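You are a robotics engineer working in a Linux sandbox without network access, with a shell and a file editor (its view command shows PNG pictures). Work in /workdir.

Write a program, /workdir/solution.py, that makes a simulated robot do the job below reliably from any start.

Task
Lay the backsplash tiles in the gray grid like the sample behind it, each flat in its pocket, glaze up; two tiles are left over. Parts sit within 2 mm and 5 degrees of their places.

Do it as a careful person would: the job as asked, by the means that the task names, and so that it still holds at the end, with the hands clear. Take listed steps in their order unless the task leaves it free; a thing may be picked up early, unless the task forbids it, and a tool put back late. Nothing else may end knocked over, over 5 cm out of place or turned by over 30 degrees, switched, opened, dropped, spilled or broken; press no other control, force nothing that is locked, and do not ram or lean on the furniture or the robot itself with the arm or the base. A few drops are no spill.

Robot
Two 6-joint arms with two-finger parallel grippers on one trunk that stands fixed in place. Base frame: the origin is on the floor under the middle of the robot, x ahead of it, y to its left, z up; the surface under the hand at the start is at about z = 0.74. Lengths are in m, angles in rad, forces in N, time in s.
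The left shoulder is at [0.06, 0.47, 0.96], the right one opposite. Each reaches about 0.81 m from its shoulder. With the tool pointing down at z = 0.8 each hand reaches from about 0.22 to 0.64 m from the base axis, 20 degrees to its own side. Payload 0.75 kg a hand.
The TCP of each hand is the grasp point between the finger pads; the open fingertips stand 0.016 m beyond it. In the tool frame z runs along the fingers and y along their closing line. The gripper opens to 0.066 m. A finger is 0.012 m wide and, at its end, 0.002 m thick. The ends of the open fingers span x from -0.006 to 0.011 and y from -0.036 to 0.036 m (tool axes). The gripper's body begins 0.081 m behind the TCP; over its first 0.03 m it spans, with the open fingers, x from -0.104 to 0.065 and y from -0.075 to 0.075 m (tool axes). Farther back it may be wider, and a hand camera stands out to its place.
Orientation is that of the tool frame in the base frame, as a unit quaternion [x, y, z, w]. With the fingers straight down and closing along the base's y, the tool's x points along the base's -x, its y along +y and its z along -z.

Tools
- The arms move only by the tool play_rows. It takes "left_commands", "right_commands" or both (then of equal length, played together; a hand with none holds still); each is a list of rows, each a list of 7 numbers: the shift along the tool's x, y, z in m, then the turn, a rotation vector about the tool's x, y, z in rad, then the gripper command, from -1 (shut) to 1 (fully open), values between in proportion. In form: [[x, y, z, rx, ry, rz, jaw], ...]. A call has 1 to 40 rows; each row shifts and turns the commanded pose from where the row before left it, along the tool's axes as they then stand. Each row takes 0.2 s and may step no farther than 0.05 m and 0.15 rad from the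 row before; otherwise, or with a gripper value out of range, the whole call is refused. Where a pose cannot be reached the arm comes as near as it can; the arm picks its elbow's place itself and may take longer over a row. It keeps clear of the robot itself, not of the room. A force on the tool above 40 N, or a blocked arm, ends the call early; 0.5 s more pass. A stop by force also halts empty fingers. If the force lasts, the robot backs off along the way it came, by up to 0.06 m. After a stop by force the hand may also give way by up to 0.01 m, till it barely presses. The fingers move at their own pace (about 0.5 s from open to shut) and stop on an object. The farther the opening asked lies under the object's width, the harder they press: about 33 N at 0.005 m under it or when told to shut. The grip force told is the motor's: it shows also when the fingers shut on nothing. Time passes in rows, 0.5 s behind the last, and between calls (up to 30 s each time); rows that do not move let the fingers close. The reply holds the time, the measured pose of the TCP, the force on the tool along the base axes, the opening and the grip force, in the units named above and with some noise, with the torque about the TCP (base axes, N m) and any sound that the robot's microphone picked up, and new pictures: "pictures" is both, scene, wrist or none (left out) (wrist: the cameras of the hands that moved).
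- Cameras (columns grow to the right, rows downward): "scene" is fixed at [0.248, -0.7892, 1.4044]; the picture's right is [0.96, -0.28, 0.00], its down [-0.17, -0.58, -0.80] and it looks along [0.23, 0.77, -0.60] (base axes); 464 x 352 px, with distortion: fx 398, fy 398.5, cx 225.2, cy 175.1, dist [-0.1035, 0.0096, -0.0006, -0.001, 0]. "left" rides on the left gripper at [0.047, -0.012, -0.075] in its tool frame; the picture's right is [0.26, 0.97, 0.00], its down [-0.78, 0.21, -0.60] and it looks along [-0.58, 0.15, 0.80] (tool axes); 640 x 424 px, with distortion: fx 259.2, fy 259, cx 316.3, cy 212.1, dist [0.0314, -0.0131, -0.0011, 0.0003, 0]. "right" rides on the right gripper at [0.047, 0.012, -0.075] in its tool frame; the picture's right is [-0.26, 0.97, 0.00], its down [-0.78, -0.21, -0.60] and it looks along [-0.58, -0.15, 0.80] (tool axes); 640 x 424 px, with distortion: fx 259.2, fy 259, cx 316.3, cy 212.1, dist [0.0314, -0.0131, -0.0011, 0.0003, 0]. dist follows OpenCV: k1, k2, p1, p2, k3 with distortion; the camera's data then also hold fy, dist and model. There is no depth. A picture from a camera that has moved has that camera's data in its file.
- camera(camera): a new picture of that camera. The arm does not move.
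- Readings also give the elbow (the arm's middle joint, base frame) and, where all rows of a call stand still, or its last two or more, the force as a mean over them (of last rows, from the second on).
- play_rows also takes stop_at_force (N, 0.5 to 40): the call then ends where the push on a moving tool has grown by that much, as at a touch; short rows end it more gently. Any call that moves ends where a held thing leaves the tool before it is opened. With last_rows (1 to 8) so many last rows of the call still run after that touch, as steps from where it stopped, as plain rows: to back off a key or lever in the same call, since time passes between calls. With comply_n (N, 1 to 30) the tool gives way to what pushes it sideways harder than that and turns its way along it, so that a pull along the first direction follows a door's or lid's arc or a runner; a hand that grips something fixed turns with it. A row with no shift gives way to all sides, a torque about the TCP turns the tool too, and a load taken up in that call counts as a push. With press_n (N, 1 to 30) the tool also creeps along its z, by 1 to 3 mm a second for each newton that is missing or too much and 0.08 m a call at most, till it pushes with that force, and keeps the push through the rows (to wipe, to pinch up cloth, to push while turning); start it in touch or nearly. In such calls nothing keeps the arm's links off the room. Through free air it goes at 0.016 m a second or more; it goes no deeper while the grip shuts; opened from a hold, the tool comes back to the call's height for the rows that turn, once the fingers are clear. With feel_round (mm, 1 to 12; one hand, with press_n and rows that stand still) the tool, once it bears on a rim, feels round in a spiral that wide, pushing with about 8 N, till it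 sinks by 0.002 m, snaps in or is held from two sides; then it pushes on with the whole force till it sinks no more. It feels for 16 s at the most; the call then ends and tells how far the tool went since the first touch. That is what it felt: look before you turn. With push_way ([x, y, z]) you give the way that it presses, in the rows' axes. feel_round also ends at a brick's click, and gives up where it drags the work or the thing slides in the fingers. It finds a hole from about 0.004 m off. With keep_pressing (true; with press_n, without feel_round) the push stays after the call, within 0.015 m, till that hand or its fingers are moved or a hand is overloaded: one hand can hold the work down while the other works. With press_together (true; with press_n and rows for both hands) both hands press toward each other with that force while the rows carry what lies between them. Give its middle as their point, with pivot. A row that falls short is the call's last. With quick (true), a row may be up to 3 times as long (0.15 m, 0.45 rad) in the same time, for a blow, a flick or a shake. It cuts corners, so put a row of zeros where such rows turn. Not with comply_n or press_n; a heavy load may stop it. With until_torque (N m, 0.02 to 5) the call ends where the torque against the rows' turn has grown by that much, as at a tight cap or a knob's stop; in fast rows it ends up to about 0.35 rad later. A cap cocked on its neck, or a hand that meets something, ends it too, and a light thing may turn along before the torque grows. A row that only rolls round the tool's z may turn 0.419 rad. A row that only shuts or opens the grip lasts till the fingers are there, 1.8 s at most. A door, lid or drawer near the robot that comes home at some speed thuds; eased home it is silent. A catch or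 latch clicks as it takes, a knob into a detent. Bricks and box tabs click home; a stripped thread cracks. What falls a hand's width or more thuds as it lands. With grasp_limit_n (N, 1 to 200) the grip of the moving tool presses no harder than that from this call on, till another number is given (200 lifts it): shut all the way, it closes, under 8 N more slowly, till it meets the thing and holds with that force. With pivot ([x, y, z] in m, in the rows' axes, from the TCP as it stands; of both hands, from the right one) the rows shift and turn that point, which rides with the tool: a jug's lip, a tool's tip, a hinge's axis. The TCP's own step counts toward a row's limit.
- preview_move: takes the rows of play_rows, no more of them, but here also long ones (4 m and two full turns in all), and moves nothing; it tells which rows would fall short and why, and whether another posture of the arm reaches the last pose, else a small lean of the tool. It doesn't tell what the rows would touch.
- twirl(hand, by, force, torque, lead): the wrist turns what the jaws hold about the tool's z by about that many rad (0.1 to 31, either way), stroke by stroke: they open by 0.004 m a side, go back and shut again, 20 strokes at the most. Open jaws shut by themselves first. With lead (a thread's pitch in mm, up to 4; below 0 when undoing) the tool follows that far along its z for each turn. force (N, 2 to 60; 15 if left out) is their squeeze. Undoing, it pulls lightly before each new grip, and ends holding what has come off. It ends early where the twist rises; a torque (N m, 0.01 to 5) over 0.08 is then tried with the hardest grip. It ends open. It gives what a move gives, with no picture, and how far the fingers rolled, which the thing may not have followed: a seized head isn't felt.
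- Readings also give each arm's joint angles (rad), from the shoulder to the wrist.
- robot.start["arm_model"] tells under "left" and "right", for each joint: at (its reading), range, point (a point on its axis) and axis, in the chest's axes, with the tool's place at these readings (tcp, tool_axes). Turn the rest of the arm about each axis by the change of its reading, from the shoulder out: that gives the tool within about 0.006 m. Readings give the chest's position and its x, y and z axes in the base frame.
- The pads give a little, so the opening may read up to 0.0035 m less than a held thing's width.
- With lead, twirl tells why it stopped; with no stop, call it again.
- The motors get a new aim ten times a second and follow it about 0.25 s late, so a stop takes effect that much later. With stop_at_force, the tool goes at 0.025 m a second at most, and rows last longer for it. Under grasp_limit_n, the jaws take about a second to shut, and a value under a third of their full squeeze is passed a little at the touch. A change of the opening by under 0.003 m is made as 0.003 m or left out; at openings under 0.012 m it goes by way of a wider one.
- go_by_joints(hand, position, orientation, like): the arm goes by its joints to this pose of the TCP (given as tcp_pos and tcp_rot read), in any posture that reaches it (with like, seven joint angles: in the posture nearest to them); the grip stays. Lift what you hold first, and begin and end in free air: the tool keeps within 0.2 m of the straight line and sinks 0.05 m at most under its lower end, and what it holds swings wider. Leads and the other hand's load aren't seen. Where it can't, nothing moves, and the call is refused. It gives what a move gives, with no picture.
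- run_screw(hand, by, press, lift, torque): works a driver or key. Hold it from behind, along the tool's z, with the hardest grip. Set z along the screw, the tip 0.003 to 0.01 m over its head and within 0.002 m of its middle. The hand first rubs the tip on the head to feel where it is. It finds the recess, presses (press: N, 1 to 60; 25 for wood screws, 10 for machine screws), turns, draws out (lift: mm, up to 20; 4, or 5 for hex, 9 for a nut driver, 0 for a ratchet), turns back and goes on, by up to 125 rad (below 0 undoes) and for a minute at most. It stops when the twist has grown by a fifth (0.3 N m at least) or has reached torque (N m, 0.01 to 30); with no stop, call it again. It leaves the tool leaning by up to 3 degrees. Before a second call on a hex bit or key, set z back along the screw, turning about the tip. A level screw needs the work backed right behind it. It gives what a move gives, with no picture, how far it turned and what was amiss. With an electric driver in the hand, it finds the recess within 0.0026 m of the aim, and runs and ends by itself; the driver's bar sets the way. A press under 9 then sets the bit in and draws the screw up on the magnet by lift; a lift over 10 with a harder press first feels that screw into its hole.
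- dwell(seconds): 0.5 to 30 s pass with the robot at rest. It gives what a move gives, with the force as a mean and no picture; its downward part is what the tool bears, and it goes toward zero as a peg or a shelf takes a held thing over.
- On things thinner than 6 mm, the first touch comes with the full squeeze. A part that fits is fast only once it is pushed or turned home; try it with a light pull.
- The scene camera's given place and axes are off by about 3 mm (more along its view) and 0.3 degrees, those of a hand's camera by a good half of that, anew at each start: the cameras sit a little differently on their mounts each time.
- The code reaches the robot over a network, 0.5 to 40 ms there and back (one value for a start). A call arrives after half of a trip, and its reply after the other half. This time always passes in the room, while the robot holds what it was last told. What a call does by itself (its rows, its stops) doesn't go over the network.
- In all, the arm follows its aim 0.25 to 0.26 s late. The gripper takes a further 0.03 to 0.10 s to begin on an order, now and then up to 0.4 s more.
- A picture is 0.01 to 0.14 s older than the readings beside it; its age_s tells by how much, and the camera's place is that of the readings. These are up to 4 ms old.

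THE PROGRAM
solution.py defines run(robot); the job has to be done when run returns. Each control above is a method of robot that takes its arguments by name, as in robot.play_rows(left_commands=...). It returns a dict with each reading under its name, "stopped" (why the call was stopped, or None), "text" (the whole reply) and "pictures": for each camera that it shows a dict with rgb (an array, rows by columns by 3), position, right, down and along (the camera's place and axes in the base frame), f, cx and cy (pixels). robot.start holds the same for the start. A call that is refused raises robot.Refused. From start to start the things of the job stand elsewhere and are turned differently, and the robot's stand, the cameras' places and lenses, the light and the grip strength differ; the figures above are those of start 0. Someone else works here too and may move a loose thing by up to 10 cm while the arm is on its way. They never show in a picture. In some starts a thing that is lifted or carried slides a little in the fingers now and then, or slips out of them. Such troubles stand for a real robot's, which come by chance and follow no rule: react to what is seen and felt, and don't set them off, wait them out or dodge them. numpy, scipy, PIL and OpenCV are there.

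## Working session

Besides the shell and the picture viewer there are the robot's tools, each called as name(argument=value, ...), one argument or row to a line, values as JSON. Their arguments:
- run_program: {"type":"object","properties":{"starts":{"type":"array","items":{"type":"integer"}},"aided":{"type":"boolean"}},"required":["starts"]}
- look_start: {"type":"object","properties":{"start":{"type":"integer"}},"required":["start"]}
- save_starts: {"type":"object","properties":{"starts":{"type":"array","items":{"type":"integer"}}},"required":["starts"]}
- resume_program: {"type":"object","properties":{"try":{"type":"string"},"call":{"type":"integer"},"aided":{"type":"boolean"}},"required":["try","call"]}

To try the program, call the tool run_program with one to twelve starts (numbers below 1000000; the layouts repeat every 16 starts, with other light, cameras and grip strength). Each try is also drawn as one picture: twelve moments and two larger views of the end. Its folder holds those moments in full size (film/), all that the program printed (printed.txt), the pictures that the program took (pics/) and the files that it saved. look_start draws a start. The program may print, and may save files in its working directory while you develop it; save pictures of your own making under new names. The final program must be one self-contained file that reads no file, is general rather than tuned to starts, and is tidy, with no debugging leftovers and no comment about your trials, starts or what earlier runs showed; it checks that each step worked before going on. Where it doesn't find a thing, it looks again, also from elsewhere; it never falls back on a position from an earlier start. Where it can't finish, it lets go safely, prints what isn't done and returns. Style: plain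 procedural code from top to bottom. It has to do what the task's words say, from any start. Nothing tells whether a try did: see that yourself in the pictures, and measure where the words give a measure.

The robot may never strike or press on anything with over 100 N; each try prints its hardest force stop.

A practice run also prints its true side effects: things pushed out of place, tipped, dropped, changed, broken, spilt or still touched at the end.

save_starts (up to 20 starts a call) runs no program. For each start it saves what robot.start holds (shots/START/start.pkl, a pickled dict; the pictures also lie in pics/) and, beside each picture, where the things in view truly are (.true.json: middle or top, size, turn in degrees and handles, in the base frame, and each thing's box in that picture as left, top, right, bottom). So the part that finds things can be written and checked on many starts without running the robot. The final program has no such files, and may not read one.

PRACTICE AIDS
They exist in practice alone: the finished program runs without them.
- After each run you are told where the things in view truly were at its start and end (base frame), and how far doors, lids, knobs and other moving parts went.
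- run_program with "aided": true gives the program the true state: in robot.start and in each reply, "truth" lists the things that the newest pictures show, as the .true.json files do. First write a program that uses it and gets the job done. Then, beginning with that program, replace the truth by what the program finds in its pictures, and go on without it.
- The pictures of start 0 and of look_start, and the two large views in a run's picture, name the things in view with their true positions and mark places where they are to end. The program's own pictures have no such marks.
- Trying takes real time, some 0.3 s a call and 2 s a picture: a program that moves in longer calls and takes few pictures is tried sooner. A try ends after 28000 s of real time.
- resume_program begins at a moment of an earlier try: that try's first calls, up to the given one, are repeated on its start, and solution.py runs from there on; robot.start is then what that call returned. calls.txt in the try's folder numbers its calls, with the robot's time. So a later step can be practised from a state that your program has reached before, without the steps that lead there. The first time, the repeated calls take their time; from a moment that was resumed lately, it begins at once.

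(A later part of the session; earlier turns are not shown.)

```bash
cd /workdir; cat src/c_arm.py src/d_plan.py
```

```text
# ---------------------------------------------------------------- the arms
# A joint rests within a band of friction round its aim plus its sag: it stops short whichever way it came.
BAND = np.array([6.5, 15, 10, 3, 2, 5]) / 1000
JITTER = np.array([1.2, 1.8, 2.2, 1.3, 1.8, 1.3]) / 1000      # scatter of a joint that is moved
SHOULDER_JOINT = np.array([0, 1.0, 0, 0, 0, 0])


def read_pose(reply, hand):
    return pose(Rotation.from_quat(reply[hand + "_tcp_rot"]).as_matrix(), reply[hand + "_tcp_pos"])


def take_readings(job, reply):
    for hand, arm in job["arms"].items():
        joints = np.delete(reply[hand + "_joint angles"], 2)
        arm["q"] = inverse(hand, read_pose(reply, hand), joints)
        arm["width"] = reply[hand + "_grip_width"]
        arm["squeeze"] = reply[hand + "_gripper_force"]
    job["reply"] = reply


def new_arm(start, hand):
    nominal = inv(read_pose(start, hand)) @ camera_pose(start["pictures"][hand])
    return dict(hand=hand, jaw=1.0, aim=None, offsets=np.zeros(6), camera=nominal, mount=nominal, nominal=nominal,
                lag={1: -BAND.copy(), -1: BAND.copy()}, load=0.0, held=None)


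def camera_at(arm, q=None):
    return forward(arm["hand"], (arm["q"] if q is None else q) + arm["offsets"]) @ arm["camera"]


def tool_at(arm, q=None):
    """Where the fingers truly are at these readings."""
    return camera_at(arm, q) @ inv(arm["mount"])


def joints_for(arm, T, near=None):
    near = None if near is None else near + arm["offsets"]
    return inverse(arm["hand"], T @ arm["mount"] @ inv(arm["camera"]), near) - arm["offsets"]


def sag(arm, q):
    """How far the joints hang from their aims under the weight of the arm and its load."""
    upper = OFFSET * np.cos(q[1]) + UPPER * np.sin(q[1])
    fore = FORE * np.sin(q[1] + q[2])
    T = forward(arm["hand"], q)
    turn = -SIDE[arm["hand"]] * q[0]
    out = HAND * (T[0, 2] * np.cos(turn) + T[1, 2] * np.sin(turn))
    weight = 9.81 * arm["load"]
    elbow = 10.5 * fore + 2.6 * out + weight * (fore + out)
    return np.array([0, 0.00315 * (elbow + (18.1 + weight) * upper), 0.0033 * elbow, 0, 0, 0])


def play(job, arm, aims, rest=2):
    """Lead the motors through these aims, a row each."""
    rows = []
    for aim in aims:
        step = untwist(inv(forward(arm["hand"], arm["aim"])) @ forward(arm["hand"], aim))
        rows.append([*step.tolist(), arm["jaw"]])
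        arm["aim"] = aim
    rows += [[0, 0, 0, 0, 0, 0, arm["jaw"]]] * rest
    while rows:
        part, rows = rows[:40], rows[40:]
        reply = job["robot"].play_rows(**{arm["hand"] + "_commands": part})
        take_readings(job, reply)
        if reply["stopped"]:
            print("The", arm["hand"], "arm was stopped:", reply["stopped"])
            set_aim(job, arm, aim_for(arm, arm["q"] - [0, 0.01, 0, 0, 0, 0], -SHOULDER_JOINT))
            return False
    return True


def set_aim(job, arm, aim):
    """Give the motors this very aim, by the joints. Only in free air."""
    T = forward(arm["hand"], aim)
    reply = job["robot"].go_by_joints(hand=arm["hand"], position=T[:3, 3].tolist(),
                                      orientation=Rotation.from_matrix(T[:3, :3]).as_quat().tolist(),
                                      like=np.insert(aim, 2, 0).tolist())
    take_readings(job, reply)
    arm["aim"] = aim


def fine_steps(arm, route, pace):
    """Aims along a route of joint angles, near enough to each other to be rows."""
    aims = []
    for a, b in zip(route, route[1:]):
        count = 1
        while True:
            part = [a + (b - a) * i / count for i in range(count + 1)]
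            poses = [forward(arm["hand"], q) for q in part]
            steps = np.array([untwist(inv(A) @ B) for A, B in zip(poses, poses[1:])])
            if np.linalg.norm(steps[:, :3], axis=1).max() <= pace and np.linalg.norm(steps[:, 3:], axis=1).max() < 0.145:
                break
            count += 1
        aims += part[1:]
    return aims


def aim_for(arm, q, way):
    """The aim that brings the joints to q when they move this way (0: it holds them there)."""
    lag = np.where(way > 0, arm["lag"][1], np.where(way < 0, arm["lag"][-1], (arm["lag"][1] + arm["lag"][-1]) / 2))
    return np.clip(q - sag(arm, q) - lag, LOW, HIGH)


def learn_lag(arm, way, gain):
    seen = arm["q"] - arm["aim"] - sag(arm, arm["q"])
    for sign, lag in arm["lag"].items():
        lag += gain * (way == sign) * np.clip(seen - lag, -0.01, 0.01)
        lag[:] = np.clip(lag, -sign * BAND - 0.02, -sign * BAND + 0.02)


def follow(job, arm, route, pace=0.03, learn=0.3):
    """Move along a route of joint angles, making up for sag and friction."""
    aims, last, way = [arm["aim"]], arm["q"], np.zeros(6)
    for q in route:
        way = np.where(abs(q - last) > 0.002, np.sign(q - last), 0)
        aims.append(aim_for(arm, q, way))
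        last = q
    done = play(job, arm, fine_steps(arm, aims, pace))
    if done:
        learn_lag(arm, way, learn)
    return done


def straight(arm, T, start=None, step=0.015):
    """The route of joint angles along a straight line to the tool pose T."""
    q = arm["q"] if start is None else start
    A = tool_at(arm, q)
    turn = untwist(inv(A) @ T)[3:]
    count = int(max(1, np.ceil(np.linalg.norm(T[:3, 3] - A[:3, 3]) / step), np.ceil(np.linalg.norm(turn) / 0.12)))
    route = []
    for part in np.arange(1, count + 1) / count:
        R = A[:3, :3] @ twist(np.r_[0, 0, 0, turn * part])[:3, :3]
        q = joints_for(arm, pose(R, A[:3, 3] + (T[:3, 3] - A[:3, 3]) * part), q)
        route.append(q)
    return route


def miss(arm, part, target, q=None):
    """Shift and turn, in the target's axes, still wanted of a frame that rides on the tool."""
    return -untwist(inv(target) @ tool_at(arm, q) @ part)


def settle(job, arm, part, target, allowed, slope=(0, 0), tries=8):
    """Bring a frame that rides on the tool to the target, within what is allowed of each shift and turn.

    An error in height is taken along the slope. The last bit is left to the wrist where it can do it,
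    since the large joints move in coarser steps."""
    def error(q):
        wanted = miss(arm, part, target, q)
        return (wanted - wanted[2] * np.r_[slope, 0, 0, 0, 0]) / allowed

    for n in range(tries):
        now = error(arm["q"])
        if abs(now).max() < 1 + 0.1 * max(0, n - 3):
            trace("settled", n, now * allowed * 1000)  #dbg
            return True
        J = np.stack([(now - error(arm["q"] + 1e-5 * e)) / 1e-5 for e in np.eye(6)], 1)
        choices = []
        for large in np.ndindex(2, 2, 2):
            A = J * np.r_[large, 1, 1, 1]
            step = np.linalg.solve(A.T @ A + 100 * np.eye(6), A.T @ now)
            choices.append((((now - A @ step) ** 2).sum() + ((A * JITTER) ** 2).sum(), step))
        step = min(choices, key=lambda choice: choice[0])[1]
        way = np.where(abs(step) > 0.0005, np.sign(step), 0)
        if not play(job, arm, fine_steps(arm, [arm["aim"], aim_for(arm, arm["q"] + step, way)], 0.03), rest=1):
            return False
        learn_lag(arm, way, 0.4)
    trace("unsettled", error(arm["q"]) * allowed * 1000)  #dbg
    return abs(error(arm["q"])).max() < 2


def sinking(arm, part):
    """How a frame on the tool moves in its own axes for each radian of the shoulder joint."""
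    return untwist(inv(tool_at(arm) @ part) @ tool_at(arm, arm["q"] + 1e-4 * SHOULDER_JOINT) @ part)[:3] / 1e-4


def sink(job, arm, part, height):
    """Lower a frame on the tool to this height by the shoulder alone, while friction holds the other joints."""
    for share in (0.7, 1, 1):
        left = (tool_at(arm) @ part)[2, 3] - height
        if left < 0.0005:
            return True
        q = arm["q"] + SHOULDER_JOINT * share * left / abs(sinking(arm, part)[2])
        aim = aim_for(arm, q, SHOULDER_JOINT)
        if share == 1 and arm["aim"][1] > aim[1] - (q - arm["q"])[1]:
            aim[1] = min(arm["aim"][1] + (q - arm["q"])[1], aim[1] + 0.004)
        if not play(job, arm, fine_steps(arm, [arm["aim"], aim], 0.008), rest=1):
            return False
    return (tool_at(arm) @ part)[2, 3] - height < 0.001


def relax(job, arm):
    """Put the aims amid the friction, so that the arm neither creeps nor presses."""
    return play(job, arm, fine_steps(arm, [arm["aim"], aim_for(arm, arm["q"], np.zeros(6))], 0.03), rest=0)


def set_opening(job, arm, opening, rest=2):
    arm["jaw"] = float(np.clip(2 * opening / OPEN - 1, -1, 1))
    return play(job, arm, [], rest=rest)


def look(job, arm):
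    """A new picture from this hand's camera, with the camera's true place."""
    picture = job["robot"].camera(camera=arm["hand"])["pictures"][arm["hand"]]
    view = make_view(picture, arm["mount"], arm["width"])
    view["q"] = inverse(arm["hand"], camera_pose(picture) @ inv(arm["nominal"]), arm["q"])
    view["pose"] = camera_at(arm, view["q"])
    return view


# ---------------------------------------------------------------- calibration
def calibrate(job):
    """Find each arm's joint offsets and camera place, and the grid's places, from the sightings of the grid."""
    arms, sightings = list(job["arms"].values()), job["sightings"]
    known = np.array([[*G[:2, 3], yaw_of(G)] for G in job["places"]]).ravel()
    first = np.concatenate([np.r_[arm["offsets"], untwist(inv(arm["mount"]) @ arm["camera"])] for arm in arms] + [known])
    spread = np.tile([0.015, 0.02, 0.02, 0.05, 0.05, 0.05] + [0.0007] * 3 + [0.003] * 3, 2)

    def adopt(x):
        for arm, own in zip(arms, x[:24].reshape(2, 12)):
            arm["offsets"], arm["camera"] = own[:6], arm["mount"] @ twist(own[6:])
        job["places"] = [flat(*place, FLOOR) for place in x[24:].reshape(-1, 3)]
        job["grid"] = job["places"][-1]

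    def misfit(x):
        adopt(x)
        return np.concatenate([s["weight"] @ untwist(inv(s["pose"]) @ inv(camera_at(s["arm"], s["q"])) @ job["places"][s["place"]])
                               for s in sightings] + [x[:24] / spread, x[24:] - known])

    result = least_squares(misfit, first, loss="soft_l1", f_scale=2, x_scale=np.r_[spread, known * 0 + 0.01], max_nfev=15)
    return np.linalg.norm(misfit(result.x)[:6 * len(sightings)].reshape(-1, 6), axis=1)


def note_sighting(job, arm, view, fit):
    scatter = np.linalg.inv(fit["sharp"] + np.eye(6)) + np.diag([0.0004] * 3 + [0.0015] * 3) ** 2
    job["sightings"].append(dict(arm=arm, q=view["q"], pose=fit["pose"], place=len(job["places"]) - 1,
                                 weight=np.linalg.inv(np.linalg.cholesky(scatter))))


def find_grid(job, view, guess, span, turn, covers=()):
    """The best fit of the grid within span and turn (degrees) of a guess in the room, or None."""
    shades = {tile["pocket"]: tile["shade"] for tile in job["tiles"] if tile["laid"]}
    turns = np.radians(np.arange(-turn, turn + 1, 4))
    fits = [fit_grid(view, T, [0.03] * 3 + [0.15] * 3, (10, 8, 6, 6, 4, 4, 3, 2, 2, 2), list(shades), covers)
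            for T in search_grid(view, inv(view["pose"]) @ guess, span, turns, 3 if turn < 30 else 6, shades)]
    best = max(fits, key=lambda fit: fit["count"])
    return best if best["count"] > 100 and best["share"] > 0.68 else None


# ---------------------------------------------------------------- room for the hand
DEPTH = 0.004           # the fingertips hold a tile this far below its top
CARRY = 0.782           # the lowest point of hand and load between places
TILTS = (0.05, 0.15, 0.25, 0.33, 0.4, 0.47, 0.54, 0.6)
BODY = np.array([[x, y, -0.081] for x in (-0.104, -0.06, -0.02, 0.02, 0.065) for y in np.linspace(-0.075, 0.075, 7)]
                + [[0.07, y, -0.058] for y in (-0.04, 0, 0.04)]
                + [[x, y, -0.15] for x in (-0.09, 0, 0.07) for y in (-0.07, 0, 0.07)])
FINGER_POINTS = np.vstack(FINGER + [FINGER_EDGES[:, 1]])


def hand_points(opening, tips=True):
    finger = FINGER_POINTS[tips | (FINGER_POINTS[:, 2] < 0)] + [0, opening / 2, 0]
    return np.vstack([BODY, finger, finger * [1, -1, 1]])


def corners(half, z=-THICK):
    return np.array([[a * half[0], b * half[1], z] for a in (-1, 1) for b in (-1, 1)])


def obstacles(job, skip=None):
    """What stands on the table, as boxes: the pose of the top's middle, and half sizes with a margin."""
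    boxes = [(tile["pose"], tile["half"] + 0.003) for tile in job["tiles"] if tile is not skip and not tile["laid"]]
    boxes.append((raised(job["grid"], THICK if laid(job) else RIB), BOARD + 0.003))
    for front, top in ((-0.05, 0.05), (-0.025, 0.1), (0.004, 0.157)):
        boxes.append((job["sample"] @ pose(p=(0, (0.1 + front) / 2, top)), np.array([0.136, (0.1 - front) / 2])))
    return np.array([inv(on_table(T, T[2, 3])) for T, _ in boxes]), np.array([half for _, half in boxes])


def headroom(boxes, points):
    """The least height of the points above whatever lies under them."""
    local = np.einsum("bij,pj->bpi", boxes[0][:, :3, :3], points) + boxes[0][:, None, :3, 3]
    over = (abs(local[..., :2]) < boxes[1][:, None]).all(2)
    return min(points[:, 2].min() - TABLE, local[over, 2].min(initial=1.0))


def laid(job):
    return [tile["pocket"] for tile in job["tiles"] if tile["laid"]]


def reachable(q, margin=1.0):
    room = margin * np.array([0.05, 0.02, 0.3, 0.05, 0.05, 0.06])
    return (q > LOW + room).all() and (q < HIGH - room).all()


def can_stand(arm, boxes, T, opening, tips=True, margin=1.0):
    """The joint angles for a tool pose, if the arm reaches it and can lift from it, and the hand has room."""
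    q = joints_for(arm, T)
    fine = (reachable(q, margin) and reachable(joints_for(arm, raised(T, 0.035), q), margin)
            and (T[:3, 3] - HAND * T[:3, 2])[0] > 0.2 and headroom(boxes, carry(T, hand_points(opening, tips))) > 0.003)
    return q if fine else None


# ---------------------------------------------------------------- choosing how to carry a tile
def quarter_turns(T, half):
    """The tile's frames whose y side fits between the fingers."""
    turned = [(T @ pose(rz(k * np.pi / 2)), half[::-1] if k % 2 else half) for k in range(4)]
    return [(frame, size) for frame, size in turned if 2 * size[1] < OPEN - 0.008]


def grip_pose(half, tilt, back=0.0, skew=0.0, roll=0.0, depth=DEPTH):
    """The tool in a tile's frame, with the fingers leaning by tilt and set back from the middle."""
    R = rx(roll) @ rz(skew) @ leaning(0, tilt)
    along = -back * (half[0] - 0.008) - np.interp(tilt, [0.05, 0.5], [0.0045, 0.001])
    return pose(R, [along, 0, -depth] - R @ TIP[0])


def opening_for(half, skew=0.0):
    return (2 * half[1] + 0.01 * abs(np.sin(skew))) / np.cos(skew) + 0.014


def holds(job, T, half, skip, tips=True, rough=False):
    """The ways to hold a tile that lies at T, by kind of grip. Rough ones lie askew, and serve only to drag it."""
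    boxes, found = obstacles(job, skip), {}
    twists = [(skew, roll) for skew in np.arange(-0.8, 0.9, 0.2) for roll in (0, -0.1, 0.1)] if rough else [(0, 0)]
    for arm in job["arms"].values():
        for frame, size in quarter_turns(T, half):
            for tilt in TILTS[1::2] if rough else TILTS:
                for back in (0, 0.45, 0.9)[:3 - rough] if size[0] > 0.02 else (0,):
                    for skew, roll in twists:
                        grip = grip_pose(size, tilt, back, skew, roll, DEPTH + 0.0012 * rough)
                        opening = opening_for(size, skew)
                        q = can_stand(arm, boxes, frame @ grip, opening, tips) if opening < 0.07 else None
                        if q is not None:
                            cost = (4 * tilt ** 2 + 50 * back * size[0] + 6 * abs(skew) + 8 * abs(roll)
                                    + 0.01 / (HIGH[1] - q[1]))
                            found.setdefault((arm["hand"], *size.round(4), tilt, back), []).append(
                                dict(arm=arm, frame=frame, half=size, grip=grip, q=q, cost=cost, opening=min(OPEN, opening)))
    return found


def easiest(found):
    return min((way for ways in found.values() for way in ways), key=lambda way: way["cost"], default=None)


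def swing(a, b):
    return 0.15 * abs(a["q"] - b["q"]).max()


def crowding(job, way):
    """How many of the two fingers come down beside a laid tile."""
    tips = carry(inv(job["grid"]) @ way["frame"], np.array([[way["grip"][0, 3] + x, side * (way["half"][1] + 0.008), 0]
                                                            for side in (-1, 1) for x in (-0.004, 0.01)]))
    cells = np.clip(np.floor([5 + tips[:, 0] / PITCH, 3 - tips[:, 1] / PITCH]).astype(int), 0, [[9], [5]])
    return np.isin(cell_owners()[cells[0], cells[1]], laid(job)).reshape(2, 2).any(1).sum()


def pocket_holds(job, k):
    middle, half = seat(k)
    found = holds(job, job["grid"] @ middle, half, None, tips=False)
    for ways in found.values():
        for way in ways:
            way["cost"] += 0.8 * crowding(job, way)
    return found


def free_spots(job, tile):
    """Places on the near part of the table with room for the tile and the fingers, nearest to the middle first."""
    boxes = obstacles(job, tile)
    radius = np.linalg.norm(tile["half"]) + 0.012
    disc = np.array([[r * np.cos(a), r * np.sin(a), TABLE + 0.005] for r in (0, radius / 2, radius)
                     for a in np.arange(0, 6.28, 0.35)])
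    spots = [np.array([x, y, 0]) for x in np.arange(0.32, 0.56, 0.03) for y in np.arange(-0.3, 0.31, 0.03)]
    spots.sort(key=lambda spot: np.hypot(spot[0] - 0.33, spot[1]))
    return [spot for spot in spots if headroom(boxes, disc + spot) > 0]


def stop_over(job, tile, takes, lays):
    """A way to take the tile and a place to set it down, from where it can go on to its pocket."""
    boxes, plans = obstacles(job, tile), []
    firsts = [way for hand in SIDE for way in
              sorted((way for key in takes if key[0] == hand for way in takes[key]), key=lambda way: way["cost"])[:2]]
    seconds = sorted((way for ways in lays.values() for way in ways), key=lambda way: way["cost"])[:12]
    for spot in free_spots(job, tile):
        for yaw in np.arange(0, 6.28, np.pi / 6):
            T = flat(spot[0], spot[1], yaw, FLOOR)
            for take in firsts:
                q = can_stand(take["arm"], boxes, T @ take["grip"], take["opening"], margin=2)
                if q is None:
                    continue
                put = dict(take, frame=T, q=q)
                onward = next((lay["cost"] for lay in seconds for frame, size in quarter_turns(T, take["half"])
                               if np.allclose(size, lay["half"])
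                               and can_stand(lay["arm"], boxes, frame @ lay["grip"], lay["opening"], margin=3) is not None), None)
                if onward is not None:
                    plans.append((take["cost"] + swing(take, put) + onward, take, put))
        if len(plans) > 40:
            break
    return min(plans, key=lambda plan: plan[0]) if plans else None


def plan_move(job, tile):
    """How to take a tile and where to bring it: (take, put, whether put is its pocket), or None."""
    lays = pocket_holds(job, tile["pocket"])
    takes = holds(job, tile["pose"], tile["half"], tile)
    if not lays or not takes:
        return None
    direct = min(((lay["cost"] + swing(take, lay), take, lay) for key in lays for lay in lays[key]
                  for take in takes.get(key, [])), key=lambda plan: plan[0], default=None)
    if direct is None or direct[0] > easiest(lays)["cost"] + 2.0 + 2 * tile["stops"]:
        staged = stop_over(job, tile, takes, lays)
        if staged:
            return staged[1], staged[2], False
    return direct and (direct[1], direct[2], True)


# ---------------------------------------------------------------- getting about
def travel(job, arm, T):
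    """Go to a tool pose: up, then level and low across the table, drawn in where something is in the way."""
    points = hand_points(arm["width"])
    if arm["held"]:
        points = np.vstack([points, carry(arm["held"]["part"], corners(arm["held"]["half"]))])
    boxes = obstacles(job, arm["held"] and arm["held"]["tile"])
    up = np.array([0, -1.0, 0, 0, 1, 0])

    def lowest(q):
        return carry(tool_at(arm, q), points)[:, 2].min()

    rise = straight(arm, raised(tool_at(arm), max(0, CARRY - lowest(arm["q"]))))
    first, last = rise[-1], joints_for(arm, raised(T, max(0, CARRY - lowest(joints_for(arm, T)))))
    parts = np.linspace(0, 1, 3 + int(abs((last - first) * [10, 10, 10, 7, 7, 7]).max()))[1:-1]
    for draw_in, over in ((0, 0), (0.2, 0), (0.4, 0), (0.6, 0), (0.4, 0.05), (0.5, 0.1), (0.6, 0.16)):
        route = []
        for part in parts:
            bump = np.sin(np.pi * part) ** 0.6
            q = first + (last - first) * part + bump * draw_in * np.array([0, -0.5, 1, 0, -0.5, 0])
            level = lowest(first) + (lowest(last) - lowest(first)) * part + bump * over
            for _ in range(2):
                q = q + up * np.clip((level - lowest(q)) * 0.01 / (lowest(q + 0.01 * up) - lowest(q)), -0.3, 0.3)
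            route.append(np.clip(q, LOW, HIGH))
        if min(headroom(boxes, carry(tool_at(arm, q), points)) for q in route) > 0.01:
            break
    trace("travel", draw_in, over, len(parts))  #dbg
    if not follow(job, arm, rise + route + [last] + straight(arm, T, last)[:-1] + [joints_for(arm, T)], 0.04, learn=0):
        return False
    set_aim(job, arm, arm["aim"])
    return abs(miss(arm, np.eye(4), T)[:3]).max() < 0.015


def park(job, arm):
    side = SIDE[arm["hand"]]
    T = pose(leaning(-0.6 * side, 0), (0.28, 0.36 * side, 0.95))
    return np.linalg.norm(tool_at(arm)[:3, 3] - T[:3, 3]) < 0.03 or travel(job, arm, T)


def make_way(job, arm):
    """Park the other arm."""
    return all(park(job, other) for other in job["arms"].values() if other is not arm)
```

```bash
cd /workdir; cat src/e_survey.py src/f_work.py src/g_run.py; cat dev/dbg.py dev/S.py dev/mk.sh dev/final.sh
```

```text
# ---------------------------------------------------------------- getting to know the scene
# Where a hand looks from, for the left one: heading, tilt, distance.
GRID_VIEWS = [(-0.8, 0.45, 0.32), (-0.9, 0.15, 0.24), (-1.6, 0.6, 0.22), (-2.2, 0.1, 0.26), (-0.2, 0.1, 0.28),
              (0.0, 0.7, 0.24), (0.7, 0.35, 0.24)]
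# The same for the table, with the spot (x, y) that it looks at.
TABLE_VIEWS = [(0.62, 0.22, -0.6, 0.55, 0.27), (0.42, 0.2, -0.9, 0.3, 0.28), (0.52, 0.36, -0.5, 0.3, 0.28)]
MORE_VIEWS = [(0.68, 0.34, -0.4, 0.7, 0.25), (0.36, 0.36, -1.2, 0.1, 0.25), (0.35, 0.05, -1.2, 0.3, 0.25),
              (0.58, 0.08, -1.0, 0.6, 0.25), (0.5, 0.25, 0.6, 0.3, 0.22), (0.72, 0.18, -0.8, 0.8, 0.3)]


def look_at(job, arm, x, y, heading, tilt, distance, room=0.02):
    """A picture of a spot on the table, from as near to the wanted viewpoint as the arm gets. None if it can't."""
    R = leaning(heading * SIDE[arm["hand"]], tilt)
    T = pose(R, [x, y, FLOOR] - R @ (arm["mount"][:3, 3] + distance * np.array([-0.3, 0, 0.954])))
    inward = (shoulder(arm["hand"]) - T[:3, 3]) * [1, 1, 0]
    boxes = obstacles(job)
    for part in np.arange(0, 0.4, 0.04):
        place = pose(p=part * inward) @ T
        if (reachable(joints_for(arm, place), 2) and (place[:3, 3] - HAND * place[:3, 2])[0] > 0.2
                and headroom(boxes, carry(place, hand_points(OPEN))) > room):
            return look(job, arm) if make_way(job, arm) and travel(job, arm, place) else None
    return None


def note_tiles(job, view):
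    """Update the list of loose tiles from a view. Returns those that it shows."""
    eye = view["pose"][:3, 3] + 0.1 * view["pose"][:3, 2]
    found, seen = loose_tiles(view, eye, 0.3), []
    for near in (True, False):
        for new in [new for new in found if "tile" not in new]:
            alike = [tile for tile in job["tiles"] if not tile["laid"] and np.allclose(tile["half"], new["half"])
                     and not any(tile is other for other in seen) and np.linalg.norm(tile["looks"] - new["looks"]) < 0.45]
            if near:
                alike = [tile for tile in alike if np.linalg.norm(tile["pose"][:2, 3] - new["pose"][:2, 3]) < 0.015]
            else:
                alike = [tile for tile in alike if tile["lost"] or is_gone(view, tile)]
            if alike:
                tile = new["tile"] = min(alike, key=lambda tile: np.linalg.norm(tile["looks"] - new["looks"]))
                if not near or tile["lost"] or new["weight"] > 0.6 * tile["weight"]:
                    tile.update(pose=on_table(new["pose"], FLOOR), weight=new["weight"], lost=False)
                tile["samples"].append(new["looks"])
                tile["looks"] = np.median(tile["samples"], 0)
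                seen.append(tile)
            elif not near and not job["wanted"]:
                tile = dict(new, pose=on_table(new["pose"], FLOOR), samples=[new["looks"]], pocket=None,
                            laid=False, lost=False, stops=0, failures=0)
                job["tiles"].append(tile)
                seen.append(tile)
    return seen


def is_gone(view, tile):
    """Whether the view shows bare table where the tile was."""
    colour, table = glaze_colour(view, tile["pose"], tile["half"]), table_colour(view)
    return colour is not None and table is not None and np.linalg.norm(hues(colour) - hues(table)) < 0.12


def first_sight(job):
    """Find the grid, and the sample if it shows, in the pictures that the hands take where they start."""
    for hand in ("right", "left"):
        arm = job["arms"][hand]
        view = look(job, arm)
        mount = fit_mount([view], arm["nominal"])
        if mount is not None:
            arm["mount"] = arm["camera"] = mount
        view["pose"] = camera_at(arm, view["q"])
        fit = find_grid(job, view, job["grid"], *((0.08, 16) if job["places"] else (0.25, 180)))
        if fit:
            job["places"] = job["places"] or [on_table(view["pose"] @ fit["pose"], FLOOR)]
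            note_sighting(job, arm, view, fit)
            calibrate(job)
            note_sample(job, dict(view, pose=job["grid"] @ inv(fit["pose"])))
    for arm in job["arms"].values():
        set_aim(job, arm, aim_for(arm, arm["q"], np.zeros(6)))


def note_sample(job, view):
    stand = find_sample(view)
    if stand is not None:
        job["sample"] = stand
        for k, seen in sample_colours(view, stand).items():
            job["glazes"].setdefault(k, []).append(seen)
    return stand is not None


def study(job, arm):
    """Look at the grid and the table from many sides: this calibrates the arm and finds the tiles on its side."""
    side, views, count = SIDE[arm["hand"]], [], 0
    for spec in GRID_VIEWS + TABLE_VIEWS:
        spot = (job["grid"][0, 3], job["grid"][1, 3], *spec) if len(spec) == 3 else (spec[0], spec[1] * side, *spec[2:])
        view = look_at(job, arm, *spot, room=0.02 if count > 2 else 0.04)
        if view is None:
            continue
        views.append(view)
        fit = job["places"] and find_grid(job, view, job["grid"], 0.06, 12)
        if not fit and len(spec) == 3:
            fit = find_grid(job, view, job["grid"], 0.2, 180)
        trace("study", spec, fit and (fit["count"], round(fit["share"], 2)))  #dbg
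        if fit:
            place = on_table(view["pose"] @ fit["pose"], FLOOR)
            if not job["places"] or np.linalg.norm(place[:2, 3] - job["grid"][:2, 3]) > (0.015 if count > 2 else 0.04):
                job["places"].append(place)
            note_sighting(job, arm, view, fit)
            count += 1
            if count < 4:
                calibrate(job)
    mount = fit_mount(views, arm["nominal"]) if views else None
    if count < 3 or mount is None:
        return False
    arm["mount"] = mount
    misfit = calibrate(job)
    trace("calibrated", misfit, np.degrees(arm["offsets"]), untwist(inv(arm["mount"]) @ arm["camera"]) * 1000)  #dbg
    for view in views:
        view["pose"] = camera_at(arm, view["q"])
        note_tiles(job, view)
    job["views"] += views
    return np.median(misfit) < 6


def read_sample(job):
    """Place the sample and read its colours, from the views taken so far and, if need be, from more."""
    def enough():
        return all(len(job["glazes"].get(k, [])) > 1 for k in range(len(POCKETS)))

    ahead = sorted(job["views"], key=lambda view: -view["pose"][0, 2])
    for view in ahead[:6]:
        if note_sample(job, view) and enough():
            return True
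    for hand, y in (("right", -0.05), ("left", 0.05), ("right", -0.15), ("left", 0.15)):
        view = look_at(job, job["arms"][hand], 0.72, y, -0.35, 0.9, 0.36)
        if view is not None and note_sample(job, view) and enough():
            return True
    return len(job["glazes"]) == len(POCKETS)


def match_tiles(job):
    """Give each pocket the tile of its shape that looks most like the sample's."""
    glazes = np.array([np.median(job["glazes"][k], 0) for k in range(len(POCKETS))])
    white = glazes[np.argmax(glazes[:, 0] + 3 * glazes[:, 2] - abs(glazes[:, 1]))]
    stressed = white + (glazes - white) * 1.5        # the sample is duller than glaze under the lamp
    cost = np.array([[np.linalg.norm(glaze - tile["looks"]) ** 2 + 100 * (abs(np.sort(seat(k)[1]) - np.sort(tile["half"])).max() > 0.001)
                      for tile in job["tiles"]] for k, glaze in enumerate(stressed)]).reshape(len(POCKETS), -1)
    for k, n in zip(*linear_sum_assignment(cost)):
        trace("match", k, glazes[k], job["tiles"][n]["looks"], job["tiles"][n]["pose"][:2, 3], true_name(job, job["tiles"][n]))  #dbg
        if cost[k, n] < 100 and np.linalg.norm(glazes[k] - job["tiles"][n]["looks"]) < 0.7:
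            job["tiles"][n]["pocket"] = k
            job["wanted"].append(job["tiles"][n])


def search_table(job, done, first="right"):
    """Look over the table from more places till done() holds."""
    for hand in sorted(SIDE, key=lambda hand: hand != first):
        for x, y, *how in MORE_VIEWS + TABLE_VIEWS:
            if done():
                return True
            view = look_at(job, job["arms"][hand], x, y * SIDE[hand], *how)
            if view is not None:
                note_tiles(job, view)
    return done()


def survey(job):
    """Find the grid, the sample and the tiles. Returns what is amiss, or None."""
    first_sight(job)
    for hand in ("right", "left"):
        if not study(job, job["arms"][hand]) and not study(job, job["arms"][hand]):
            return "the grid could not be measured"
    if not read_sample(job):
        return "the sample could not be read"
    search_table(job, lambda: len(job["tiles"]) >= len(POCKETS) + SPARE, "left")
    match_tiles(job)
    job["views"] = []
    return None


# ---------------------------------------------------------------- taking and laying a tile
def nearest_frame(T, half, wanted):
    """The frame of a tile at T that is turned most like the wanted one."""
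    period = np.pi / 2 if np.isclose(half[0], half[1]) else np.pi
    return T @ pose(rz(period * np.round(wrap(yaw_of(wanted) - yaw_of(T)) / period)))


def well_seen(fit):
    return fit["share"] > 0.6 and fit["sides"][::2].max() > 0.3 and fit["sides"][1::2].max() > 0.2


def vantage(job, way, frame, skip):
    """A pose above and, where the arm can, a little behind a grip, to look from."""
    poses = [frame @ pose(p=(-back, aside, 0.036)) @ way["grip"] for back, aside in ((0.03, 0), (0, 0.03), (0, -0.03), (0, 0))]
    boxes = obstacles(job, skip)
    return next((T for T in poses if reachable(joints_for(way["arm"], T)) and abs(joints_for(way["arm"], T) - way["q"]).max() < 1
                 and headroom(boxes, carry(T, hand_points(OPEN))) > 0.01), poses[-1])


def take(job, tile, way):
    """Look at the tile twice, close the fingers on it and check the grip."""
    arm, half = way["arm"], way["half"]
    set_opening(job, arm, way["opening"], rest=0)
    if not (make_way(job, arm) and travel(job, arm, vantage(job, way, way["frame"], tile))):
        return False
    was, first = tile["pose"], look(job, arm)
    seen = any(tile is other for other in note_tiles(job, first))
    frame = nearest_frame(tile["pose"] @ inv(was) @ way["frame"], half, way["frame"])
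    fit = fit_tile([first], frame, half, [0.004, 0.004, 0.002, 0.005, 0.005, 0.1], (5, 3, 2) if seen else (12, 8, 5, 3, 2))
    trace("first", seen, round(fit["share"], 2), fit["sides"], untwist(inv(way["frame"]) @ fit["pose"]) * 1000)  #dbg
    if not well_seen(fit):
        tile["lost"] = not seen
        return False
    moved = untwist(inv(way["frame"]) @ fit["pose"])
    if np.linalg.norm(moved[:2]) > 0.015 or abs(moved[5]) > 0.15:
        return False
    if not follow(job, arm, straight(arm, raised(on_table(fit["pose"], fit["pose"][2, 3]), 0.012) @ way["grip"])):
        return False
    fit = fit_tile([first, look(job, arm)], fit["pose"], half, [0.004, 0.004, 0.004, 0.005, 0.005, 0.1], (6, 4, 3, 2, 2))
    trace("second", round(fit["share"], 2), fit["sides"], untwist(inv(way["frame"]) @ fit["pose"]) * 1000)  #dbg
    if not well_seen(fit):
        return False
    frame, part = on_table(fit["pose"], fit["pose"][2, 3]), inv(way["grip"])
    if not (follow(job, arm, straight(arm, raised(frame, 0.002) @ way["grip"]))
            and settle(job, arm, part, raised(frame, 0.001), np.array([0.0012, 0.001, 0.0013, 0.015, 0.025, 0.02]))
            and sink(job, arm, part, frame[2, 3]) and relax(job, arm) and set_opening(job, arm, 0, rest=3)):
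        return False
    part = inv(tool_at(arm)) @ frame
    trace("shut", arm["width"], arm["squeeze"], miss(arm, inv(way["grip"]), frame) * 1000)  #dbg
    arm["held"] = dict(tile=tile, half=half, part=squared(part))
    arm["load"] = 2200 * THICK * 4 * half.prod()
    return True


def squared(part):
    """A held tile's frame in the tool's as the pads leave it: amid the fingers and square to them."""
    turn = np.arctan2(part[2, 0], part[0, 0])
    return pose(ry(-turn) @ np.diag([1.0, -1, -1]), part[:3, 3] * [1, 0, 1])


def gripped(arm):
    return abs(arm["width"] + 0.0012 - 2 * arm["held"]["half"][1]) < 0.003


def let_go(job, arm, opening):
    relax(job, arm)
    arm["held"], arm["load"] = None, 0.0
    set_opening(job, arm, opening, rest=3)


def see_held(arm, view):
    """Measure anew how the tile sits in the fingers."""
    held = arm["held"]
    for spread, reaches in (([0.0015, 0.0003, 0.001, 0.006, 0.04, 0.006], (6, 4, 3, 2, 2)),
                            ([0.006, 0.0003, 0.003, 0.006, 0.2, 0.006], (24, 16, 10, 6, 4, 3, 2, 2))):
        start = tool_at(arm, view["q"]) @ held["part"]
        fit = fit_tile([view], start, held["half"], spread, reaches, expected=tool_at(arm, view["q"]) @ squared(held["part"]))
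        trace("held", round(fit["share"], 2), fit["sides"], untwist(inv(start) @ fit["pose"]) * 1000)  #dbg
        if well_seen(fit):
            held["part"] = inv(tool_at(arm, view["q"])) @ fit["pose"]
            return True
    return False


def see_grid(job, arm, view, covers=(), without=None):
    """Measure the grid anew in a near view. Returns its pose, or None."""
    eye = inv(view["pose"])
    covers = [(eye @ T, half) for T, half in covers]
    filled = [k for k in laid(job) if k != without]
    fit = fit_grid(view, eye @ job["grid"], [0.004, 0.004, 0.003, 0.01, 0.01, 0.03], (9, 6, 4, 3, 2, 2), filled, covers)
    trace("grid", fit["count"], round(fit["share"], 2), untwist(inv(job["grid"]) @ view["pose"] @ fit["pose"]) * 1000)  #dbg
    if fit["count"] < 50 or fit["share"] < 0.66:
        fit = find_grid(job, view, job["grid"], 0.13, 48, covers)
        trace("grid searched", fit and (fit["count"], round(fit["share"], 2)))  #dbg
    if fit is None:
        return None
    job["grid"] = on_table(view["pose"] @ fit["pose"], FLOOR)
    return view["pose"] @ fit["pose"]


def aim_at_pocket(job, arm, way, in_grid):
    """Look at the held tile and the grid. Returns where the tile is to end, or None."""
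    view = look(job, arm)
    if not see_held(arm, view):
        return None
    grid = see_grid(job, arm, view, [(tool_at(arm, view["q"]) @ arm["held"]["part"], way["half"])])
    return None if grid is None else grid @ in_grid


def lay(job, tile, way):
    """Bring the held tile over its pocket, line it up by sight, lower it in and let go."""
    arm, in_grid = way["arm"], inv(job["grid"]) @ way["frame"]
    if not travel(job, arm, raised(way["frame"], 0.03) @ inv(arm["held"]["part"])) or not gripped(arm):
        return False
    for attempt in range(4):
        target = aim_at_pocket(job, arm, way, in_grid)
        if target is None or not gripped(arm):
            return False
        part = arm["held"]["part"]
        if not reachable(joints_for(arm, target @ inv(part), arm["q"]), 0.3):
            return False
        if np.linalg.norm(miss(arm, part, target)[:2]) > 0.012:
            if not travel(job, arm, raised(target, 0.03) @ inv(part)):
                return False
            continue
        way_down = sinking(arm, part)
        slope = way_down[:2] / way_down[2]
        above = target @ pose(p=(*(0.0045 * slope), 0.007))
        allowed = np.array([0.0004, 0.0004, 0.0013, 0.015, 0.02, 0.0004 / way["half"].max()])
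        if miss(arm, part, above)[2] < -0.01:
            if not (follow(job, arm, straight(arm, above @ inv(part))) and settle(job, arm, part, above, 2.5 * allowed, slope, 3) is not None):
                return False
            continue
        if settle(job, arm, part, above, allowed, slope, 10) and sink(job, arm, part, target[2, 3] + 0.0015):
            trace("landed", miss(arm, part, target) * 1000, true_offset(job, tile))  #dbg
            let_go(job, arm, 2 * way["half"][1] + (0.0015 if crowding(job, dict(way, frame=job["grid"] @ in_grid)) else 0.005))
            trace("released", arm["width"], miss(arm, part, target) * 1000, true_offset(job, tile))  #dbg
            tile["laid"] = True
            return follow(job, arm, straight(arm, raised(tool_at(arm), 0.016)), learn=0) or True
        trace("blocked", miss(arm, part, target) * 1000, true_offset(job, tile))  #dbg
        follow(job, arm, straight(arm, above @ inv(part)), learn=0)
    return False


def set_down(job, tile, way):
    """Put the held tile on the table."""
    arm = way["arm"]
    part = arm["held"]["part"]
    if not travel(job, arm, raised(way["frame"], 0.042) @ inv(part)) or not gripped(arm):
        return False
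    follow(job, arm, straight(arm, raised(way["frame"], 0.004) @ inv(part)))
    sink(job, arm, part, FLOOR + 0.0005)
    tile.update(pose=on_table(tool_at(arm) @ part, FLOOR), weight=0, stops=tile["stops"] + 1)
    if way["half"][0] < way["half"][1]:
        tile["pose"] = tile["pose"] @ pose(rz(np.pi / 2))
    let_go(job, arm, way["opening"])
    return True


def check_seat(job, tile, way):
    """How the tile lies in its pocket, from two views: its pose in the pocket's frame, or None."""
    arm, (middle, half) = way["arm"], seat(tile["pocket"])
    set_opening(job, arm, OPEN, rest=2)
    views = [look(job, arm)]
    follow(job, arm, straight(arm, vantage(job, way, raised(way["frame"], 0.01), None)))
    views.append(look(job, arm))
    for view in views:
        grid = see_grid(job, arm, view, [(job["grid"] @ middle, half + 0.002)], tile["pocket"])
        if grid is None:
            return None
        view["pose"] = inv(middle) @ inv(grid) @ view["pose"]
    fit = fit_tile(views, np.eye(4), half, [0.003, 0.003, 0.003, 0.15, 0.15, 0.08], (6, 4, 3, 2, 2))
    trace("seat", round(fit["share"], 2), fit["sides"], untwist(fit["pose"]) * 1000, carry(fit["pose"], corners(half, 0))[:, 2] * 1000, true_offset(job, tile))  #dbg
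    return fit["pose"] if well_seen(fit) else None


# ---------------------------------------------------------------- the job
def run(robot):
    job = dict(robot=robot, arms={hand: new_arm(robot.start, hand) for hand in SIDE}, sightings=[], places=[], views=[],
               grid=flat(0.48, 0, 0, FLOOR), sample=flat(0.68, -0.05, -np.pi / 2, TABLE), glazes={}, tiles=[], wanted=[])
    take_readings(job, robot.start)
    print(survey(job), len(job["tiles"]), len(job["wanted"]))
    for tile in sorted(job["wanted"], key=lambda tile: [0, 2, 1, 3, 6, 4, 7, 8, 5, 9, 10, 11].index(tile["pocket"])):
        for attempt in range(4):
            plan = plan_move(job, tile)
            trace("=====", true_name(job, tile), plan and (plan[0]["arm"]["hand"], plan[0]["half"], round(plan[0]["cost"], 1), round(plan[1]["cost"], 1), plan[2]))  #dbg
            if plan is None:
                break
            first, second, direct = plan
            if not take(job, tile, first):
                continue
            if not direct:
                set_down(job, tile, second)
            elif lay(job, tile, second):
                check_seat(job, tile, second)
                break
            else:
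                set_down(job, tile, first)
    for arm in job["arms"].values():
        park(job, arm)


import pickle, time
np.set_printoptions(precision=2, suppress=True, linewidth=220)
LOG = []
TR = []
NAMES=['large cream','short brown','square teal','short black','square white','short white','square black','short teal','small yellow','long brown','small teal','small cream']
class Spy:
    def __init__(s,r): s.r=r;s.start=r.start;s.Refused=r.Refused;s.n=0;s.truth={t['name']:t for t in r.start.get('truth',[])}
    def __getattr__(s,k):
        def f(**a):
            if k=='play_rows' and s.truth and False:a['pictures']='wrist'
            r=getattr(s.r,k)(**a);s.n+=1;s.clock=r.get('clock')
            for t in r.get('truth',[]):s.truth[t['name']]=t
            return r
        return f
SPY=[None]
def trace(*a):
    TR.append(' '.join([f'[{SPY[0].n} p{len(LOG)}]']+[str(x).replace('np.float64','').replace('np.int64','') for x in a]));open('trace.txt','a').write(TR[-1]+'\n')
def tpose(t): return flat(*t['centre'][:2],np.radians(t['yaw']),t['centre'][2])
def true_name(job,tile):
    if 'name' not in tile and SPY[0].truth:
        c=[t for t in SPY[0].truth.values() if t['name'].endswith('tile')]
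        tile['name']=min(c,key=lambda t:np.linalg.norm(np.array(t['centre'][:2])-tile['pose'][:2,3]))['name']
    return tile.get('name',tile['pocket'] is not None and NAMES[tile['pocket']])
def true_offset(job,tile):
    th=SPY[0].truth
    if not th:return ''
    t=th[true_name(job,tile)];d=inv(tpose(th['laying grid'])@seat(tile['pocket'])[0])@tpose(t)
    return 'TRUE',((d[:3,3]+[0,0,.002])*1000).round(1),round(np.degrees(wrap(yaw_of(d),np.pi/2)),1),t.get('tilt')
_look=look
def look(job,arm):
    v=_look(job,arm)
    LOG.append(dict(tag=str(SPY[0].n),hand=arm['hand'],rgb=cv2.imencode('.png',v['colour'].astype(np.uint8))[1],view={k:v[k] for k in('f','fy','cx','cy','dist','q','pose')},mount=arm['mount'],width=arm['width'],truth=dict(SPY[0].truth),G=job['grid'],laid=laid(job),held=arm['held'] and dict(part=arm['held']['part'],half=arm['held']['half'],pocket=arm['held']['tile']['pocket']),tiles=[{k:t[k] for k in('pose','half','pocket','laid','looks','shade')} for t in job['tiles']]))
    return v
_run=run
def run(robot):
    SPY[0]=Spy(robot);t0=time.time();c0=time.process_time()
    try:_run(SPY[0])
    finally:
        pickle.dump(LOG,open('log.pkl','wb'));print('calls',SPY[0].n,'pics',len(LOG),'real',round(time.time()-t0),'cpu',round(time.process_time()-c0))
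import glob,pickle,json,sys,time
for _f in sorted(glob.glob('/workdir/src/[a-y]_*.py')): exec(compile(open(_f).read(),_f,'exec'))
np.set_printoptions(precision=4,suppress=True,linewidth=180)
from lib import sheet,plot
def truth(s):
    th={}
    for c in ['scene','left','right']:
        for t in json.load(open(f'/workdir/shots/{s}/pics/000_{c}.true.json'))['things']: th[t['name']]=t
    return th
def start(s): return pickle.load(open(f'/workdir/shots/{s}/start.pkl','rb'))
def tcp(r,h): return pose(Rotation.from_quat(r[h+'_tcp_rot']).as_matrix(),r[h+'_tcp_pos'])
def rgb(e): return e['rgb'] if e['rgb'].ndim==3 else cv2.imdecode(e['rgb'],1)
def trace(*a):pass
def log(r): return pickle.load(open(glob.glob(f'/workdir/runs/{r}*/log.pkl')[0],'rb'))
def logview(e):
    v=make_view(dict(e['view'],rgb=rgb(e)),e['mount'],e['width']);v['pose']=e['view']['pose'];v['q']=e['view']['q'];return v
def outline(im,v,T,half,col=(0,0,255),k=1,o=(0,0)):
    P=np.array([[1,1,0],[1,-1,0],[-1,-1,0],[-1,1,0]])*np.r_[half,0];u=(project(v,carry(inv(v['pose'])@T,P))-o+.5)*k-.5
    cv2.polylines(im,[(u*16).round().astype(np.int32)],True,col,1,cv2.LINE_AA,4)
cd /workdir; cat src/[a-z]_*.py dev/dbg.py $1 > solution.py; python -m py_compile solution.py
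cd /workdir; cat src/[a-z]_*.py | grep -v '#dbg' > solution.py; python -m py_compile solution.py
```

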